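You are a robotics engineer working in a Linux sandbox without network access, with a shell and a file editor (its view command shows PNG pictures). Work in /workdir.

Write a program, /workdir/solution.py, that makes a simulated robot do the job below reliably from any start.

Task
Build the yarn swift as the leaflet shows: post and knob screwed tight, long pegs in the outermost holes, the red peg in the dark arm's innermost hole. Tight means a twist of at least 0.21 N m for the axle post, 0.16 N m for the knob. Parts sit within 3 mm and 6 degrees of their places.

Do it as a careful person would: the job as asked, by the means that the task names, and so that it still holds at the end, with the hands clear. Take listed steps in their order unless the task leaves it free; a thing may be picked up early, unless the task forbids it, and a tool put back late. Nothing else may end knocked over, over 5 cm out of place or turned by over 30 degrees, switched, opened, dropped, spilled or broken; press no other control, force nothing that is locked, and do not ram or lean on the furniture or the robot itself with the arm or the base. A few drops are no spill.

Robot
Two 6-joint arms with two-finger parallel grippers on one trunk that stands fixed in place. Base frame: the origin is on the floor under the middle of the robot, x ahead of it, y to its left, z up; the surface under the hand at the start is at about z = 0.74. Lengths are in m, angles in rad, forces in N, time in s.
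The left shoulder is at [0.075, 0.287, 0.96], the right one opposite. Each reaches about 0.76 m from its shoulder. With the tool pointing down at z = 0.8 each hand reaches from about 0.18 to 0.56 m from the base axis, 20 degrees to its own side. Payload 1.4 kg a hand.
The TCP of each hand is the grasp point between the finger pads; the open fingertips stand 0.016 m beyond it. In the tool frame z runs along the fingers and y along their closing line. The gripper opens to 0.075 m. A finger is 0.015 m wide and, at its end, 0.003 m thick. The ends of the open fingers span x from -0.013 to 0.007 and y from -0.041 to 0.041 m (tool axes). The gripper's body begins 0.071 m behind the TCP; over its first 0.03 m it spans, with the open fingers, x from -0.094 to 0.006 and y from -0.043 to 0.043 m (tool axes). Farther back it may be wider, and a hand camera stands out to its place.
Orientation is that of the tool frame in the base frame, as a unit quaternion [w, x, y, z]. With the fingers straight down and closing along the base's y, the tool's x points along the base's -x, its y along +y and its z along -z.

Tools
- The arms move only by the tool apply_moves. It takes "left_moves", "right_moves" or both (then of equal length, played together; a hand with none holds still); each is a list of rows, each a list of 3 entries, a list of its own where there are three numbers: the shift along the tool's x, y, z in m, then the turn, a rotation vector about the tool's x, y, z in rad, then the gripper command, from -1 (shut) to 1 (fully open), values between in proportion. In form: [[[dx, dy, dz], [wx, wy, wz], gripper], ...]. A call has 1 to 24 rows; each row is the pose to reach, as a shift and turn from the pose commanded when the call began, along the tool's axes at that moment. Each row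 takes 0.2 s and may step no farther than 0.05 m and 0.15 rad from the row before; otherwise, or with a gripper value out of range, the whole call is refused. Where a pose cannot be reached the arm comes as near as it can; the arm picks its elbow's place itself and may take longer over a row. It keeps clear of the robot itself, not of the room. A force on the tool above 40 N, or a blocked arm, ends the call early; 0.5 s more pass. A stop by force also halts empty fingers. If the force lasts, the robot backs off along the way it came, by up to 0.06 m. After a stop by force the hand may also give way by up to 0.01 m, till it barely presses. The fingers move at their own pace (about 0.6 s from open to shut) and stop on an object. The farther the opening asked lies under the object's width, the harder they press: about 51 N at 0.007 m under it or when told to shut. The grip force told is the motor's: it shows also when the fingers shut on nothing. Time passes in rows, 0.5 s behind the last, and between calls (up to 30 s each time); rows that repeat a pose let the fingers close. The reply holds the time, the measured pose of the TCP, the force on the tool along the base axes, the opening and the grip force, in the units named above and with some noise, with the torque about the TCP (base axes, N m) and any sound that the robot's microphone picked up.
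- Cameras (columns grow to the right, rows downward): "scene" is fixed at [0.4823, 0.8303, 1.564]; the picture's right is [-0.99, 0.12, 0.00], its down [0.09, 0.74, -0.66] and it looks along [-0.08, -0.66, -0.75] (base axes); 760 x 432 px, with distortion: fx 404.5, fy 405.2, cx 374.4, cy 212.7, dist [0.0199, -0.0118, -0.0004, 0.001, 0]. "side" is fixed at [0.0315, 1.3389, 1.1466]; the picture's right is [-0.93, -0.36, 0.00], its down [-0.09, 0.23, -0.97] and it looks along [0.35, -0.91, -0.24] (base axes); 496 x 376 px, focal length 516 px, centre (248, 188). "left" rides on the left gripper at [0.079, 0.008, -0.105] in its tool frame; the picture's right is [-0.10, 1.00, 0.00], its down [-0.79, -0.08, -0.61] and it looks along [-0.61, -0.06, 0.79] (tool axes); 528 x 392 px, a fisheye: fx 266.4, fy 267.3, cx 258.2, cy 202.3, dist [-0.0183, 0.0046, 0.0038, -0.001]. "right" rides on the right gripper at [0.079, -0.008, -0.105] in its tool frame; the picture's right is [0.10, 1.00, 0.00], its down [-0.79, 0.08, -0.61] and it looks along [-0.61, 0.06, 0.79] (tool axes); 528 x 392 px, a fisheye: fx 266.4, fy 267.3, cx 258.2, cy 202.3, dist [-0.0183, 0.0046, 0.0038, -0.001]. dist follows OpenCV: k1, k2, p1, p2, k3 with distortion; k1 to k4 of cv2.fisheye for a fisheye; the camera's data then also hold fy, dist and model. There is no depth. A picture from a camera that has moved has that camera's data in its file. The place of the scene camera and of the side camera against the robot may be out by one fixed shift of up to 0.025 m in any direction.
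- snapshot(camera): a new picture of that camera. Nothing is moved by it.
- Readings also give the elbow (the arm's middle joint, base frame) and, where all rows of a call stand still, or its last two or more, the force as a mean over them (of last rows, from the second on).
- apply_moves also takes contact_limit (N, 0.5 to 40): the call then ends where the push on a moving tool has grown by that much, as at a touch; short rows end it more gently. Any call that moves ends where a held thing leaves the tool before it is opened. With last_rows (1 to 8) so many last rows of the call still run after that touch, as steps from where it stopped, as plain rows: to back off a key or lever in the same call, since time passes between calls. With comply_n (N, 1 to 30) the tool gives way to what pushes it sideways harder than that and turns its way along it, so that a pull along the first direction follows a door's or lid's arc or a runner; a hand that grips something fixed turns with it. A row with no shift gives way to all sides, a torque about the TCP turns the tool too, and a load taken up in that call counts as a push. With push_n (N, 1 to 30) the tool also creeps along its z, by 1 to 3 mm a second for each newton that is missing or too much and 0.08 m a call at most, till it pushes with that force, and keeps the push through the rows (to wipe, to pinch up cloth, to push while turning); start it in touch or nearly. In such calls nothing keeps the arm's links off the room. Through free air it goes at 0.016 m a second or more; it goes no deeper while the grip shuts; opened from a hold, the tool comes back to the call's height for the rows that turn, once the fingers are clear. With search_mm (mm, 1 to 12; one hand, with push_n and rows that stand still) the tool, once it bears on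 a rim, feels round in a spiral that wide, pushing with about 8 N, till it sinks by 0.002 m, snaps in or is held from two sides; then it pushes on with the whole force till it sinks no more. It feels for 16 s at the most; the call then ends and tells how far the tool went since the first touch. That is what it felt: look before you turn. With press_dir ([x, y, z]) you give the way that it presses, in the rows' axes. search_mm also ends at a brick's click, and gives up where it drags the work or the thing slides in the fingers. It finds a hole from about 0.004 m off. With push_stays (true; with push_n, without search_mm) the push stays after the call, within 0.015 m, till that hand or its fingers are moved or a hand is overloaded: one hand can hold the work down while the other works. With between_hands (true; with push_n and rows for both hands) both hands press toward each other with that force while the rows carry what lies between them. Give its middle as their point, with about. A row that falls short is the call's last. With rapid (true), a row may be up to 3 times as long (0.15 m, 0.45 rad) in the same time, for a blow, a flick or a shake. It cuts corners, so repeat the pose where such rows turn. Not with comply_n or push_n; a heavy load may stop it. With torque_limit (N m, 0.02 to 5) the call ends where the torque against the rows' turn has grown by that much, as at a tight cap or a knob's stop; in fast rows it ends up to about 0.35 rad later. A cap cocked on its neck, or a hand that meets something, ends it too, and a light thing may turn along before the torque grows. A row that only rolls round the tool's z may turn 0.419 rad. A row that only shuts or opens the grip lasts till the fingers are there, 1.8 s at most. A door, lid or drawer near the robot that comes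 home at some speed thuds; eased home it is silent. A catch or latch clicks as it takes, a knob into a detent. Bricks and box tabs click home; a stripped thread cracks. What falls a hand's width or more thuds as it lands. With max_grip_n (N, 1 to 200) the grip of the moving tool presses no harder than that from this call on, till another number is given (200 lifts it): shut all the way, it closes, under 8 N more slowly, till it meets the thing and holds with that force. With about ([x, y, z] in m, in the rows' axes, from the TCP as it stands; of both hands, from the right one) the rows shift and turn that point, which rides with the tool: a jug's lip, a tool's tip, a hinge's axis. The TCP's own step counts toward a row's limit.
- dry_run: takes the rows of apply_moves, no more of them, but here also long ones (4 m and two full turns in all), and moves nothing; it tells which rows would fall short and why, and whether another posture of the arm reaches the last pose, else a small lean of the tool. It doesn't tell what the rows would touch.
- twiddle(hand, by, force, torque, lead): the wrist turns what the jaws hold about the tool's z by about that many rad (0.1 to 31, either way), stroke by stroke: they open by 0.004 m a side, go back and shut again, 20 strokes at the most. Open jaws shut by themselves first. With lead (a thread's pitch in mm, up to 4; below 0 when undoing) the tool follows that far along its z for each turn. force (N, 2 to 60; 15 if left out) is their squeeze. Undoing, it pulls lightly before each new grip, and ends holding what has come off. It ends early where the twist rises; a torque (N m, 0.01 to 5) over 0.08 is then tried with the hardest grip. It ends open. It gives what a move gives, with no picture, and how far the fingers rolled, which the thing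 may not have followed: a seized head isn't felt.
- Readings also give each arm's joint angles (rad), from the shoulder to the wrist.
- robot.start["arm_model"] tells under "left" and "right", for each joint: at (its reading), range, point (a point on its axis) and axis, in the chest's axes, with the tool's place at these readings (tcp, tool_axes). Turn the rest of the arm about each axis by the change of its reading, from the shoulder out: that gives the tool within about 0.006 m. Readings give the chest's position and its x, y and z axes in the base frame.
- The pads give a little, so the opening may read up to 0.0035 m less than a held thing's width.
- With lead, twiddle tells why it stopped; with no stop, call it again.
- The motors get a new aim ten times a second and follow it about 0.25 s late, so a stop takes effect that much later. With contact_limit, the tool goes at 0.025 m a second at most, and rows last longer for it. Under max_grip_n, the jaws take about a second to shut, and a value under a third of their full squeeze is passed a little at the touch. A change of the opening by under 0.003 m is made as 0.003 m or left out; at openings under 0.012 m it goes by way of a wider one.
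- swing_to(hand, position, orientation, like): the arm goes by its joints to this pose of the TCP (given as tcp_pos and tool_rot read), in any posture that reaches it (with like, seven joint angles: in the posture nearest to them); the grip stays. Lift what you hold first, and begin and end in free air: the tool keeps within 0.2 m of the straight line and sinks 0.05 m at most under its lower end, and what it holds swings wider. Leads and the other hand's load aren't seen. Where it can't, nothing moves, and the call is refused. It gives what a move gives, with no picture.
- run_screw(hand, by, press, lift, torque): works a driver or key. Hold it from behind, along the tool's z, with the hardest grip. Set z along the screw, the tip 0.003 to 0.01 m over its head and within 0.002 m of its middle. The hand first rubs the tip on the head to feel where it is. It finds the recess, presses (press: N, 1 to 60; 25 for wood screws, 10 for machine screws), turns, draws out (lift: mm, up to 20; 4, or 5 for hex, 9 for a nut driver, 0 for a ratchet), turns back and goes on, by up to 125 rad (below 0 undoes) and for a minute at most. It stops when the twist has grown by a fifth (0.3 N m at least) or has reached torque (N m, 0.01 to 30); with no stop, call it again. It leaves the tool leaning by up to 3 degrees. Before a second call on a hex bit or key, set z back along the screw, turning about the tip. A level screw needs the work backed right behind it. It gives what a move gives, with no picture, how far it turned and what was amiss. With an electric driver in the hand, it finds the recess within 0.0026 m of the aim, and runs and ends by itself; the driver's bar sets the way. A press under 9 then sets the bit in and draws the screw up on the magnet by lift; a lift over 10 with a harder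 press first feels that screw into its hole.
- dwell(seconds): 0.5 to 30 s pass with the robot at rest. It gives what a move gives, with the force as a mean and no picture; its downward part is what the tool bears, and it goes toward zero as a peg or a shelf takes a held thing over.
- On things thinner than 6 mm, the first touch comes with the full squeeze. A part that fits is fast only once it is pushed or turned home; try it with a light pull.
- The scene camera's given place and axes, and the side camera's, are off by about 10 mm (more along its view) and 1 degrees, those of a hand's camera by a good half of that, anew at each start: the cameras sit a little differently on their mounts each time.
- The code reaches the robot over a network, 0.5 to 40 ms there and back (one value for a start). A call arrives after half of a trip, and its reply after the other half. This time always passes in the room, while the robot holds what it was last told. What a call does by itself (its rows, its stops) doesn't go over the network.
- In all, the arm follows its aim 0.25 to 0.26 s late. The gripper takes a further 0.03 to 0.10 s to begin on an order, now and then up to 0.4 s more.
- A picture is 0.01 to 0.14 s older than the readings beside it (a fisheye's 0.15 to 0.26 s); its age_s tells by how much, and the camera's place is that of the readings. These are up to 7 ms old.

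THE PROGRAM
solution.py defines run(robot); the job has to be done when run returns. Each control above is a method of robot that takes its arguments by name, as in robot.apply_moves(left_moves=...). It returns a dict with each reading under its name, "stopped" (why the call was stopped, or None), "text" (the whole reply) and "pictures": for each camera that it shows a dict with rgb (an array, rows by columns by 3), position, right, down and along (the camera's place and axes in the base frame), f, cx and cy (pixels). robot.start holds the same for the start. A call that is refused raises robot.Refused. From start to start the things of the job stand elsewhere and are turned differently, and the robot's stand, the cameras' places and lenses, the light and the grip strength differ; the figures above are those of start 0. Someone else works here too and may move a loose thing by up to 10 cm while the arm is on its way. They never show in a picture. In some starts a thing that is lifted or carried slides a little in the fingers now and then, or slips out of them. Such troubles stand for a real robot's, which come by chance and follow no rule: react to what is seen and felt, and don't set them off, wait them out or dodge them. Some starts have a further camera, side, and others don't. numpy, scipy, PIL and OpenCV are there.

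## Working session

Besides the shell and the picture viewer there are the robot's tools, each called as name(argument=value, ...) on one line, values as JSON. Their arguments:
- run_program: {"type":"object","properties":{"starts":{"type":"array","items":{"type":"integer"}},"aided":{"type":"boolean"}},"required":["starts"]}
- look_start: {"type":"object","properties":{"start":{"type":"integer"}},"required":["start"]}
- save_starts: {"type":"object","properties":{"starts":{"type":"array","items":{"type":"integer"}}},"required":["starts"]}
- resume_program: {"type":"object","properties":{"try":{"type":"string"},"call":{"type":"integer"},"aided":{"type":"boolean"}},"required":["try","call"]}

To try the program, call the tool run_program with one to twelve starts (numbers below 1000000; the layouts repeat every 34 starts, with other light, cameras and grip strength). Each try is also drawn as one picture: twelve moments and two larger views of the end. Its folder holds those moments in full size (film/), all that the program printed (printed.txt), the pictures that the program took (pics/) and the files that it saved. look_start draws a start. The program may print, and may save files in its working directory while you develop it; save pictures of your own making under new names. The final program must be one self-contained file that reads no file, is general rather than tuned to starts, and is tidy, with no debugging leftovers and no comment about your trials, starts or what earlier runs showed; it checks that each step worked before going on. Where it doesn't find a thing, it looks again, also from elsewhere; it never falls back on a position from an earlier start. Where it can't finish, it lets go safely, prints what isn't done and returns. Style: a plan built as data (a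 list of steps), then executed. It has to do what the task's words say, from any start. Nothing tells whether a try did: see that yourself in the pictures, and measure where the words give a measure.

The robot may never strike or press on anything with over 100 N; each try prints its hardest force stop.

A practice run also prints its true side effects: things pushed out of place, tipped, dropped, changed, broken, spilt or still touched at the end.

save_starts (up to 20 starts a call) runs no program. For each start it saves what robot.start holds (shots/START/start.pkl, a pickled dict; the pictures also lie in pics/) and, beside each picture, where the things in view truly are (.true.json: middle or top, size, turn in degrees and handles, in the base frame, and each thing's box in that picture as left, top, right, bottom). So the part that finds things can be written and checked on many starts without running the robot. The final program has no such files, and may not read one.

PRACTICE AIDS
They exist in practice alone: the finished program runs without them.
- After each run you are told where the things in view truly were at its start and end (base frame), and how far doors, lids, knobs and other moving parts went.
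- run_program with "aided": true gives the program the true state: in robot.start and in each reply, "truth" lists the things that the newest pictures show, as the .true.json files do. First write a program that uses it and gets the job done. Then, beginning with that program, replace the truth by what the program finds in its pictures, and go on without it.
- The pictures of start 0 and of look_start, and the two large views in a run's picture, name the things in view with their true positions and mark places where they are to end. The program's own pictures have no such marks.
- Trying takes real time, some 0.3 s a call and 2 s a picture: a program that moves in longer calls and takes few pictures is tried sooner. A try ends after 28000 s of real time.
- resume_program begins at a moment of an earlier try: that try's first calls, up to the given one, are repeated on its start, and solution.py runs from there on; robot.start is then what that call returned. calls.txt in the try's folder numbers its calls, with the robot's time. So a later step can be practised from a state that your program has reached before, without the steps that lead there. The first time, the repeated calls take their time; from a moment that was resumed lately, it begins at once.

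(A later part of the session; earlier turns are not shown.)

run_program(starts=[116,119,120,121,124,125,126,127,128,129,130,131], aided=true)

```text
start 116: the program ran to its end; ended at 1585 s after 726 calls; force stops 0; side effects: none; picture: runs/039_start116/film.png
truly, at the start (base frame, m): swift base middle [0.311, 0.241, 0.758], turned 113.0 degrees; cross foot middle [0.29, 0.046, 0.752], turned 4.0 degrees; glide washer middle [0.523, -0.132, 0.744], turned 20.0 degrees; glide washer middle [0.298, -0.062, 0.744], turned -155.0 degrees; dark arm middle [0.381, 0.527, 0.75], turned 1.0 degrees; light arm middle [0.457, 0.605, 0.75], turned -1.0 degrees; long peg middle [0.279, -0.169, 0.803], turned -87.0 degrees; long peg middle [0.334, -0.166, 0.803], turned -87.0 degrees; long peg middle [0.388, -0.163, 0.803], turned -87.0 degrees; long peg middle [0.443, -0.16, 0.803], turned -87.0 degrees; short peg middle [0.224, -0.172, 0.779], turned -87.0 degrees; axle post middle [0.401, -0.073, 0.755], turned -157.0 degrees; knob middle [0.453, 0.315, 0.75], turned -50.0 degrees; peg holder middle [0.334, -0.166, 0.751], turned -87.0 degrees; leaflet middle [0.646, 0.226, 0.873], turned -105.0 degrees
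truly, at the end (base frame, m): swift base middle [0.398, 0.407, 0.758], turned -166.0 degrees; cross foot middle [0.398, 0.407, 0.752], turned 105.0 degrees; glide washer middle [0.398, 0.408, 0.841], turned -118.0 degrees; glide washer middle [0.398, 0.408, 0.813], turned 172.0 degrees; dark arm middle [0.399, 0.407, 0.827], turned 17.0 degrees; light arm middle [0.399, 0.407, 0.827], turned -75.0 degrees; long peg middle [0.45, 0.225, 0.879], turned -73.0 degrees; long peg middle [0.348, 0.591, 0.879], turned -61.0 degrees; long peg middle [0.579, 0.462, 0.879], turned 17.0 degrees; long peg middle [0.217, 0.352, 0.878], turned 152.0 degrees; short peg middle [0.47, 0.429, 0.854], turned 74.0 degrees; axle post middle [0.398, 0.407, 0.811], turned 135.0 degrees; knob middle [0.398, 0.407, 0.856], turned 68.0 degrees; peg holder middle [0.331, -0.163, 0.751], turned -87.0 degrees
END calls 726 real 2331s cpu 150s ['51 the left arm was stopped on its way'] 1 False

start 119: the program ran to its end; ended at 1505 s after 681 calls; force stops 0; side effects: none; picture: runs/039_start119/film.png
truly, at the start (base frame, m): swift base middle [0.337, 0.378, 0.758], turned 17.0 degrees; cross foot middle [0.58, 0.24, 0.752], turned 108.0 degrees; glide washer middle [0.25, 0.035, 0.744], turned 16.0 degrees; glide washer middle [0.371, 0.254, 0.744], turned -11.0 degrees; dark arm middle [0.494, 0.518, 0.75], turned 2.0 degrees; light arm middle [0.465, 0.604, 0.75], turned -3.0 degrees; long peg middle [0.288, -0.136, 0.803], turned -79.0 degrees; long peg middle [0.342, -0.126, 0.803], turned -79.0 degrees; long peg middle [0.396, -0.115, 0.803], turned -79.0 degrees; long peg middle [0.45, -0.104, 0.803], turned -79.0 degrees; short peg middle [0.234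, -0.147, 0.779], turned -79.0 degrees; axle post middle [0.504, 0.025, 0.755], turned 107.0 degrees; knob middle [0.609, -0.075, 0.75], turned 16.0 degrees; peg holder middle [0.342, -0.126, 0.751], turned -79.0 degrees
truly, at the end (base frame, m): swift base middle [0.413, 0.172, 0.758], turned 79.0 degrees; cross foot middle [0.413, 0.172, 0.752], turned -10.0 degrees; glide washer middle [0.413, 0.172, 0.841], turned 135.0 degrees; glide washer middle [0.413, 0.171, 0.813], turned 50.0 degrees; dark arm middle [0.413, 0.171, 0.827], turned -102.0 degrees; light arm middle [0.413, 0.171, 0.827], turned -14.0 degrees; long peg middle [0.374, -0.015, 0.879], turned -12.0 degrees; long peg middle [0.453, 0.356, 0.879], turned -72.0 degrees; long peg middle [0.599, 0.127, 0.879], turned 47.0 degrees; long peg middle [0.23, 0.216, 0.879], turned -29.0 degrees; short peg middle [0.398, 0.098, 0.854], turned 3.0 degrees; axle post middle [0.413, 0.172, 0.811], turned 93.0 degrees; knob middle [0.413, 0.172, 0.856], turned -32.0 degrees; peg holder middle [0.339, -0.123, 0.751], turned -79.0 degrees
END calls 681 real 2241s cpu 146s ['49 the foot has moved', '56 the foot has moved'] 2 False

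start 120: the program ran to its end; ended at 1651 s after 711 calls; force stops 0; side effects: none; picture: runs/039_start120/film.png
truly, at the start (base frame, m): swift base middle [0.423, 0.023, 0.758], turned 178.0 degrees; cross foot middle [0.463, -0.148, 0.752], turned 20.0 degrees; glide washer middle [0.221, -0.173, 0.744], turned 153.0 degrees; glide washer middle [0.566, -0.312, 0.744], turned -124.0 degrees; dark arm middle [0.405, 0.334, 0.75], turned 2.0 degrees; light arm middle [0.421, 0.488, 0.75], turned -176.0 degrees; long peg middle [0.28, -0.291, 0.803], turned -84.0 degrees; long peg middle [0.335, -0.286, 0.803], turned -84.0 degrees; long peg middle [0.39, -0.28, 0.803], turned -84.0 degrees; long peg middle [0.445, -0.274, 0.803], turned -84.0 degrees; short peg middle [0.226, -0.297, 0.779], turned -84.0 degrees; axle post middle [0.279, 0.187, 0.755], turned 111.0 degrees; knob middle [0.336, -0.434, 0.75], turned 42.0 degrees; peg holder middle [0.335, -0.286, 0.751], turned -84.0 degrees
truly, at the end (base frame, m): swift base middle [0.382, 0.136, 0.758], turned -148.0 degrees; cross foot middle [0.382, 0.136, 0.752], turned 122.0 degrees; glide washer middle [0.383, 0.137, 0.813], turned 157.0 degrees; glide washer middle [0.383, 0.137, 0.841], turned 72.0 degrees; dark arm middle [0.383, 0.136, 0.827], turned -146.0 degrees; light arm middle [0.383, 0.136, 0.827], turned 123.0 degrees; long peg middle [0.487, -0.023, 0.879], turned 108.0 degrees; long peg middle [0.225, 0.03, 0.879], turned -55.0 degrees; long peg middle [0.279, 0.296, 0.879], turned 63.0 degrees; long peg middle [0.54, 0.243, 0.879], turned 35.0 degrees; short peg middle [0.32, 0.094, 0.854], turned -111.0 degrees; axle post middle [0.382, 0.136, 0.811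], turned -100.0 degrees; knob middle [0.382, 0.136, 0.856], turned 117.0 degrees; peg holder middle [0.333, -0.286, 0.751], turned -84.0 degrees
END calls 711 real 2393s cpu 170s [] 0 False

start 121: the program ran to its end; ended at 1696 s after 740 calls; force stops 0; side effects: none; picture: runs/039_start121/film.png
truly, at the start (base frame, m): swift base middle [0.417, 0.134, 0.758], turned 84.0 degrees; cross foot middle [0.415, -0.091, 0.752], turned 4.0 degrees; glide washer middle [0.356, -0.344, 0.744], turned 9.0 degrees; glide washer middle [0.219, -0.094, 0.744], turned -134.0 degrees; dark arm middle [0.449, 0.375, 0.75], turned 11.0 degrees; light arm middle [0.526, 0.536, 0.75], turned 14.0 degrees; long peg middle [0.26, -0.211, 0.803], turned -89.0 degrees; long peg middle [0.315, -0.211, 0.803], turned -89.0 degrees; long peg middle [0.37, -0.21, 0.803], turned -89.0 degrees; long peg middle [0.425, -0.21, 0.803], turned -89.0 degrees; short peg middle [0.205, -0.212, 0.779], turned -89.0 degrees; axle post middle [0.235, 0.041, 0.755], turned -78.0 degrees; knob middle [0.623, -0.19, 0.75], turned 45.0 degrees; peg holder middle [0.315, -0.211, 0.751], turned -89.0 degrees; leaflet middle [0.744, 0.07, 0.873], turned -91.0 degrees
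truly, at the end (base frame, m): swift base middle [0.395, 0.173, 0.758], turned -147.0 degrees; cross foot middle [0.396, 0.173, 0.752], turned -57.0 degrees; glide washer middle [0.395, 0.174, 0.841], turned -129.0 degrees; glide washer middle [0.396, 0.173, 0.813], turned -150.0 degrees; dark arm middle [0.395, 0.173, 0.827], turned -147.0 degrees; light arm middle [0.395, 0.173, 0.827], turned 122.0 degrees; long peg middle [0.236, 0.068, 0.878], turned -133.0 degrees; long peg middle [0.294, 0.334, 0.878], turned 123.0 degrees; long peg middle [0.495, 0.012, 0.879], turned -179.0 degrees; long peg middle [0.553, 0.279, 0.879], turned -70.0 degrees; short peg middle [0.332, 0.131, 0.854], turned 78.0 degrees; axle post middle [0.395, 0.173, 0.811], turned 87.0 degrees; knob middle [0.395, 0.173, 0.856], turned 119.0 degrees; peg holder middle [0.312, -0.206, 0.751], turned -90.0 degrees
END calls 740 real 2631s cpu 162s ['306 the knob has moved'] 1 False

start 124: the program ran to its end; ended at 1424 s after 647 calls; force stops 0; side effects: none; picture: runs/039_start124/film.png
truly, at the start (base frame, m): swift base middle [0.268, 0.198, 0.758], turned 85.0 degrees; cross foot middle [0.416, -0.024, 0.752], turned -175.0 degrees; glide washer middle [0.493, 0.149, 0.744], turned -7.0 degrees; glide washer middle [0.416, 0.07, 0.744], turned 175.0 degrees; dark arm middle [0.517, 0.442, 0.75], turned 1.0 degrees; light arm middle [0.406, 0.542, 0.75], turned 168.0 degrees; long peg middle [0.311, -0.196, 0.803], turned -91.0 degrees; long peg middle [0.366, -0.196, 0.803], turned -91.0 degrees; long peg middle [0.421, -0.197, 0.803], turned -91.0 degrees; long peg middle [0.476, -0.197, 0.803], turned -91.0 degrees; short peg middle [0.256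, -0.196, 0.779], turned -91.0 degrees; axle post middle [0.556, -0.171, 0.755], turned -76.0 degrees; knob middle [0.331, -0.113, 0.75], turned -57.0 degrees; peg holder middle [0.366, -0.196, 0.751], turned -91.0 degrees
truly, at the end (base frame, m): swift base middle [0.389, 0.169, 0.758], turned -150.0 degrees; cross foot middle [0.39, 0.169, 0.752], turned 121.0 degrees; glide washer middle [0.389, 0.169, 0.813], turned 143.0 degrees; glide washer middle [0.39, 0.169, 0.841], turned -22.0 degrees; dark arm middle [0.389, 0.169, 0.827], turned -151.0 degrees; light arm middle [0.389, 0.169, 0.827], turned -60.0 degrees; long peg middle [0.223, 0.078, 0.878], turned -137.0 degrees; long peg middle [0.294, 0.334, 0.878], turned 105.0 degrees; long peg middle [0.555, 0.26, 0.879], turned 44.0 degrees; long peg middle [0.484, 0.005, 0.878], turned -60.0 degrees; short peg middle [0.323, 0.133, 0.854], turned 58.0 degrees; axle post middle [0.389, 0.169, 0.811], turned 91.0 degrees; knob middle [0.389, 0.169, 0.856], turned -15.0 degrees; peg holder middle [0.362, -0.192, 0.751], turned -92.0 degrees
END calls 647 real 2191s cpu 129s [] 0 False

start 125: the program ran to its end; ended at 1788 s after 811 calls; force stops 0; side effects: none; picture: runs/039_start125/film.png
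truly, at the start (base frame, m): swift base middle [0.436, 0.178, 0.758], turned -173.0 degrees; cross foot middle [0.472, -0.019, 0.752], turned 24.0 degrees; glide washer middle [0.479, -0.43, 0.744], turned 18.0 degrees; glide washer middle [0.585, -0.311, 0.744], turned -10.0 degrees; dark arm middle [0.601, 0.35, 0.75], turned 0.0 degrees; light arm middle [0.576, 0.49, 0.75], turned -4.0 degrees; long peg middle [0.371, -0.22, 0.803], turned -81.0 degrees; long peg middle [0.426, -0.212, 0.803], turned -81.0 degrees; long peg middle [0.48, -0.204, 0.803], turned -81.0 degrees; long peg middle [0.534, -0.196, 0.803], turned -81.0 degrees; short peg middle [0.317, -0.229, 0.779], turned -81.0 degrees; axle post middle [0.423, -0.323, 0.755], turned -13.0 degrees; knob middle [0.456, 0.105, 0.75], turned 95.0 degrees; peg holder middle [0.426, -0.212, 0.751], turned -81.0 degrees
truly, at the end (base frame, m): swift base middle [0.394, 0.176, 0.758], turned -149.0 degrees; cross foot middle [0.394, 0.176, 0.752], turned -59.0 degrees; glide washer middle [0.394, 0.177, 0.841], turned -53.0 degrees; glide washer middle [0.394, 0.177, 0.813], turned -91.0 degrees; dark arm middle [0.394, 0.176, 0.827], turned 33.0 degrees; light arm middle [0.394, 0.176, 0.827], turned -58.0 degrees; long peg middle [0.494, 0.015, 0.879], turned -163.0 degrees; long peg middle [0.553, 0.281, 0.879], turned -57.0 degrees; long peg middle [0.294, 0.339, 0.879], turned 92.0 degrees; long peg middle [0.235, 0.073, 0.879], turned -177.0 degrees; short peg middle [0.458, 0.217, 0.854], turned -26.0 degrees; axle post middle [0.394, 0.176, 0.811], turned 84.0 degrees; knob middle [0.394, 0.176, 0.856], turned 168.0 degrees; peg holder middle [0.421, -0.212, 0.751], turned -82.0 degrees
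END calls 811 real 2701s cpu 178s ['74 the left arm was stopped on its way'] 1 False

start 126: the program ran to its end; ended at 952 s after 395 calls; force stops 0; side effects: none; picture: runs/039_start126/film.png
truly, at the start (base frame, m): swift base middle [0.428, 0.174, 0.758], turned -180.0 degrees; cross foot middle [0.295, 0.031, 0.752], turned -1.0 degrees; glide washer middle [0.379, -0.254, 0.744], turned -148.0 degrees; glide washer middle [0.447, 0.265, 0.744], turned 139.0 degrees; dark arm middle [0.348, 0.462, 0.75], turned 4.0 degrees; light arm middle [0.444, 0.614, 0.75], turned -21.0 degrees; long peg middle [0.262, -0.156, 0.803], turned -88.0 degrees; long peg middle [0.317, -0.154, 0.803], turned -88.0 degrees; long peg middle [0.372, -0.153, 0.803], turned -88.0 degrees; long peg middle [0.427, -0.151, 0.803], turned -88.0 degrees; short peg middle [0.207, -0.158, 0.779], turned -88.0 degrees; axle post middle [0.273, -0.055, 0.755], turned 137.0 degrees; knob middle [0.228, 0.127, 0.75], turned -78.0 degrees; peg holder middle [0.317, -0.154, 0.751], turned -88.0 degrees
truly, at the end (base frame, m): swift base middle [0.395, 0.242, 0.758], turned -133.0 degrees; cross foot middle [0.349, 0.287, 0.752], turned 47.0 degrees; glide washer middle [0.379, -0.254, 0.744], turned -148.0 degrees; glide washer middle [0.276, 0.525, 0.744], turned 139.0 degrees; dark arm middle [0.387, 0.464, 0.75], turned 3.0 degrees; light arm middle [0.444, 0.614, 0.75], turned -21.0 degrees; long peg middle [0.262, -0.156, 0.803], turned -88.0 degrees; long peg middle [0.317, -0.154, 0.803], turned -88.0 degrees; long peg middle [0.372, -0.153, 0.803], turned -88.0 degrees; long peg middle [0.427, -0.151, 0.803], turned -88.0 degrees; short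 peg middle [0.207, -0.158, 0.779], turned -88.0 degrees; axle post middle [0.273, -0.055, 0.755], turned 137.0 degrees; knob middle [0.274, 0.604, 0.75], turned 146.0 degrees; peg holder middle [0.317, -0.154, 0.751], turned -88.0 degrees
END calls 395 real 1249s cpu 297s ['111 the left arm was stopped on its way', "186 the foot doesn't go in", "227 the foot isn't to be seen", "260 the foot isn't to be seen", "293 the foot isn't to be seen"] 9 True

start 127: the program ran to its end; ended at 1790 s after 833 calls; force stops 0; side effects: none; picture: runs/039_start127/film.png
truly, at the start (base frame, m): swift base middle [0.507, 0.284, 0.758], turned 119.0 degrees; cross foot middle [0.322, 0.133, 0.752], turned -75.0 degrees; glide washer middle [0.597, -0.012, 0.744], turned -136.0 degrees; glide washer middle [0.287, -0.17, 0.744], turned -71.0 degrees; dark arm middle [0.49, 0.475, 0.75], turned 3.0 degrees; light arm middle [0.484, 0.585, 0.75], turned -169.0 degrees; long peg middle [0.445, -0.151, 0.803], turned -68.0 degrees; long peg middle [0.496, -0.13, 0.803], turned -68.0 degrees; long peg middle [0.547, -0.109, 0.803], turned -68.0 degrees; long peg middle [0.598, -0.088, 0.803], turned -68.0 degrees; short peg middle [0.394, -0.172, 0.779], turned -68.0 degrees; axle post middle [0.514, 0.055, 0.755], turned -171.0 degrees; knob middle [0.41, -0.26, 0.75], turned 166.0 degrees; peg holder middle [0.496, -0.13, 0.751], turned -68.0 degrees
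truly, at the end (base frame, m): swift base middle [0.383, 0.151, 0.758], turned 107.0 degrees; cross foot middle [0.383, 0.151, 0.752], turned 18.0 degrees; glide washer middle [0.384, 0.151, 0.813], turned -178.0 degrees; glide washer middle [0.384, 0.151, 0.841], turned -161.0 degrees; dark arm middle [0.383, 0.15, 0.827], turned 104.0 degrees; light arm middle [0.383, 0.15, 0.827], turned 15.0 degrees; long peg middle [0.337, 0.335, 0.879], turned 119.0 degrees; long peg middle [0.2, 0.099, 0.879], turned 166.0 degrees; long peg middle [0.428, -0.034, 0.879], turned -107.0 degrees; long peg middle [0.567, 0.201, 0.879], turned -30.0 degrees; short peg middle [0.365, 0.223, 0.854], turned 89.0 degrees; axle post middle [0.383, 0.151, 0.811], turned -64.0 degrees; knob middle [0.383, 0.151, 0.856], turned 55.0 degrees; peg holder middle [0.491, -0.131, 0.751], turned -68.0 degrees
END calls 833 real 2696s cpu 229s ['32 the base has moved', '99 the left arm was stopped on its way'] 2 False

start 128: the program ran to its end; ended at 1631 s after 740 calls; force stops 0; side effects: none; picture: runs/039_start128/film.png
truly, at the start (base frame, m): swift base middle [0.429, 0.229, 0.758], turned -86.0 degrees; cross foot middle [0.35, 0.198, 0.752], turned -90.0 degrees; glide washer middle [0.521, 0.159, 0.744], turned -80.0 degrees; glide washer middle [0.48, 0.017, 0.744], turned 137.0 degrees; dark arm middle [0.467, 0.692, 0.75], turned -7.0 degrees; light arm middle [0.47, 0.586, 0.75], turned 1.0 degrees; long peg middle [0.358, -0.223, 0.803], turned -63.0 degrees; long peg middle [0.407, -0.198, 0.803], turned -63.0 degrees; long peg middle [0.456, -0.174, 0.803], turned -63.0 degrees; long peg middle [0.505, -0.149, 0.803], turned -63.0 degrees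; short peg middle [0.309, -0.248, 0.779], turned -63.0 degrees; axle post middle [0.246, 0.239, 0.755], turned 40.0 degrees; knob middle [0.279, -0.058, 0.75], turned -112.0 degrees; peg holder middle [0.407, -0.198, 0.751], turned -63.0 degrees
truly, at the end (base frame, m): swift base middle [0.419, 0.191, 0.758], turned 95.0 degrees; cross foot middle [0.419, 0.191, 0.752], turned 5.0 degrees; glide washer middle [0.419, 0.191, 0.841], turned -117.0 degrees; glide washer middle [0.419, 0.191, 0.813], turned 77.0 degrees; dark arm middle [0.419, 0.191, 0.827], turned -84.0 degrees; light arm middle [0.419, 0.191, 0.827], turned 8.0 degrees; long peg middle [0.441, 0.002, 0.879], turned -157.0 degrees; long peg middle [0.608, 0.217, 0.879], turned -141.0 degrees; long peg middle [0.398, 0.38, 0.879], turned 96.0 degrees; long peg middle [0.231, 0.165, 0.879], turned -127.0 degrees; short peg middle [0.428, 0.116, 0.853], turned -68.0 degrees; axle post middle [0.419, 0.191, 0.811], turned -81.0 degrees; knob middle [0.419, 0.191, 0.856], turned -61.0 degrees; peg holder middle [0.404, -0.198, 0.751], turned -64.0 degrees
END calls 740 real 2525s cpu 138s [] 0 False

start 129: the program ran to its end; ended at 1523 s after 683 calls; force stops 0; side effects: none; picture: runs/039_start129/film.png
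truly, at the start (base frame, m): swift base middle [0.423, 0.326, 0.758], turned -172.0 degrees; cross foot middle [0.63, 0.121, 0.752], turned 90.0 degrees; glide washer middle [0.373, 0.064, 0.744], turned 25.0 degrees; glide washer middle [0.557, 0.15, 0.744], turned 26.0 degrees; dark arm middle [0.439, 0.502, 0.75], turned -5.0 degrees; light arm middle [0.521, 0.603, 0.75], turned 177.0 degrees; long peg middle [0.312, -0.079, 0.803], turned -84.0 degrees; long peg middle [0.366, -0.073, 0.803], turned -84.0 degrees; long peg middle [0.421, -0.067, 0.803], turned -84.0 degrees; long peg middle [0.476, -0.061, 0.803], turned -84.0 degrees; short peg middle [0.257, -0.085, 0.779], turned -84.0 degrees; axle post middle [0.342, 0.247, 0.755], turned 178.0 degrees; knob middle [0.375, -0.241, 0.75], turned -79.0 degrees; peg holder middle [0.366, -0.073, 0.751], turned -84.0 degrees
truly, at the end (base frame, m): swift base middle [0.385, 0.171, 0.758], turned 123.0 degrees; cross foot middle [0.385, 0.171, 0.752], turned -146.0 degrees; glide washer middle [0.386, 0.171, 0.813], turned -50.0 degrees; glide washer middle [0.385, 0.171, 0.841], turned 57.0 degrees; dark arm middle [0.385, 0.171, 0.827], turned -56.0 degrees; light arm middle [0.385, 0.171, 0.827], turned -144.0 degrees; long peg middle [0.279, 0.328, 0.879], turned 169.0 degrees; long peg middle [0.539, 0.281, 0.879], turned -55.0 degrees; long peg middle [0.491, 0.015, 0.879], turned -55.0 degrees; long peg middle [0.23, 0.061, 0.879], turned -144.0 degrees; short peg middle [0.428, 0.11, 0.854], turned -157.0 degrees; axle post middle [0.385, 0.171, 0.811], turned 84.0 degrees; knob middle [0.385, 0.171, 0.856], turned 1.0 degrees; peg holder middle [0.364, -0.07, 0.751], turned -84.0 degrees
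END calls 683 real 2257s cpu 170s [] 0 False

start 130: the program ran to its end; ended at 2679 s after 1250 calls; force stops 0; side effects: none; picture: runs/039_start130/film.png
truly, at the start (base frame, m): swift base middle [0.435, 0.292, 0.758], turned 49.0 degrees; cross foot middle [0.432, 0.039, 0.752], turned 13.0 degrees; glide washer middle [0.5, -0.057, 0.744], turned 85.0 degrees; glide washer middle [0.678, 0.071, 0.744], turned -79.0 degrees; dark arm middle [0.429, 0.493, 0.75], turned 0.0 degrees; light arm middle [0.548, 0.656, 0.75], turned -15.0 degrees; long peg middle [0.414, -0.161, 0.803], turned -96.0 degrees; long peg middle [0.469, -0.167, 0.803], turned -96.0 degrees; long peg middle [0.524, -0.173, 0.803], turned -96.0 degrees; long peg middle [0.578, -0.179, 0.803], turned -96.0 degrees; short peg middle [0.36, -0.155, 0.779], turned -96.0 degrees; axle post middle [0.483, -0.266, 0.755], turned 4.0 degrees; knob middle [0.675, -0.005, 0.75], turned 11.0 degrees; peg holder middle [0.469, -0.167, 0.751], turned -96.0 degrees
truly, at the end (base frame, m): swift base middle [0.396, 0.16, 0.758], turned 13.0 degrees; cross foot middle [0.397, 0.161, 0.752], turned -77.0 degrees; glide washer middle [0.397, 0.161, 0.813], turned 78.0 degrees; glide washer middle [0.397, 0.161, 0.841], turned -6.0 degrees; dark arm middle [0.397, 0.161, 0.827], turned 16.0 degrees; light arm middle [0.397, 0.161, 0.827], turned -76.0 degrees; long peg middle [0.443, -0.023, 0.879], turned -101.0 degrees; long peg middle [0.579, 0.213, 0.879], turned 122.0 degrees; long peg middle [0.349, 0.345, 0.879], turned 105.0 degrees; long peg middle [0.215, 0.11, 0.879], turned 167.0 degrees; short peg middle [0.47, 0.181, 0.854], turned -77.0 degrees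; axle post middle [0.396, 0.16, 0.811], turned -102.0 degrees; knob middle [0.396, 0.16, 0.856], turned 166.0 degrees; peg holder middle [0.465, -0.166, 0.751], turned -97.0 degrees
END calls 1250 real 4158s cpu 248s ['50 the base has moved', "632 the long peg 2 isn't in its seat", '644 the fingers missed the long peg 2', "822 the long peg 2 doesn't go in", "935 the long peg 2 isn't in its seat"] 8 False

start 131: the program ran to its end; ended at 1533 s after 695 calls; force stops 0; side effects: none; picture: runs/039_start131/film.png
truly, at the start (base frame, m): swift base middle [0.446, 0.253, 0.758], turned -83.0 degrees; cross foot middle [0.391, 0.039, 0.752], turned 9.0 degrees; glide washer middle [0.232, -0.233, 0.744], turned 68.0 degrees; glide washer middle [0.28, 0.181, 0.744], turned -24.0 degrees; dark arm middle [0.517, 0.525, 0.75], turned 179.0 degrees; light arm middle [0.578, 0.668, 0.75], turned 175.0 degrees; long peg middle [0.267, -0.139, 0.803], turned -90.0 degrees; long peg middle [0.322, -0.139, 0.803], turned -90.0 degrees; long peg middle [0.377, -0.139, 0.803], turned -90.0 degrees; long peg middle [0.432, -0.139, 0.803], turned -90.0 degrees; short peg middle [0.212, -0.139, 0.779], turned -90.0 degrees; axle post middle [0.358, -0.061, 0.755], turned -9.0 degrees; knob middle [0.558, 0.147, 0.75], turned 122.0 degrees; peg holder middle [0.322, -0.139, 0.751], turned -90.0 degrees
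truly, at the end (base frame, m): swift base middle [0.385, 0.172, 0.758], turned 33.0 degrees; cross foot middle [0.386, 0.172, 0.752], turned -57.0 degrees; glide washer middle [0.386, 0.173, 0.841], turned -100.0 degrees; glide washer middle [0.386, 0.172, 0.813], turned 37.0 degrees; dark arm middle [0.386, 0.172, 0.827], turned -146.0 degrees; light arm middle [0.386, 0.172, 0.827], turned 122.0 degrees; long peg middle [0.544, 0.278, 0.879], turned 48.0 degrees; long peg middle [0.489, 0.012, 0.878], turned -41.0 degrees; long peg middle [0.285, 0.332, 0.879], turned 61.0 degrees; long peg middle [0.228, 0.066, 0.878], turned -176.0 degrees; short peg middle [0.324, 0.131, 0.854], turned 50.0 degrees; axle post middle [0.385, 0.172, 0.811], turned 84.0 degrees; knob middle [0.385, 0.172, 0.856], turned 116.0 degrees; peg holder middle [0.32, -0.135, 0.751], turned -89.0 degrees
END calls 695 real 2245s cpu 153s [] 0 False
```

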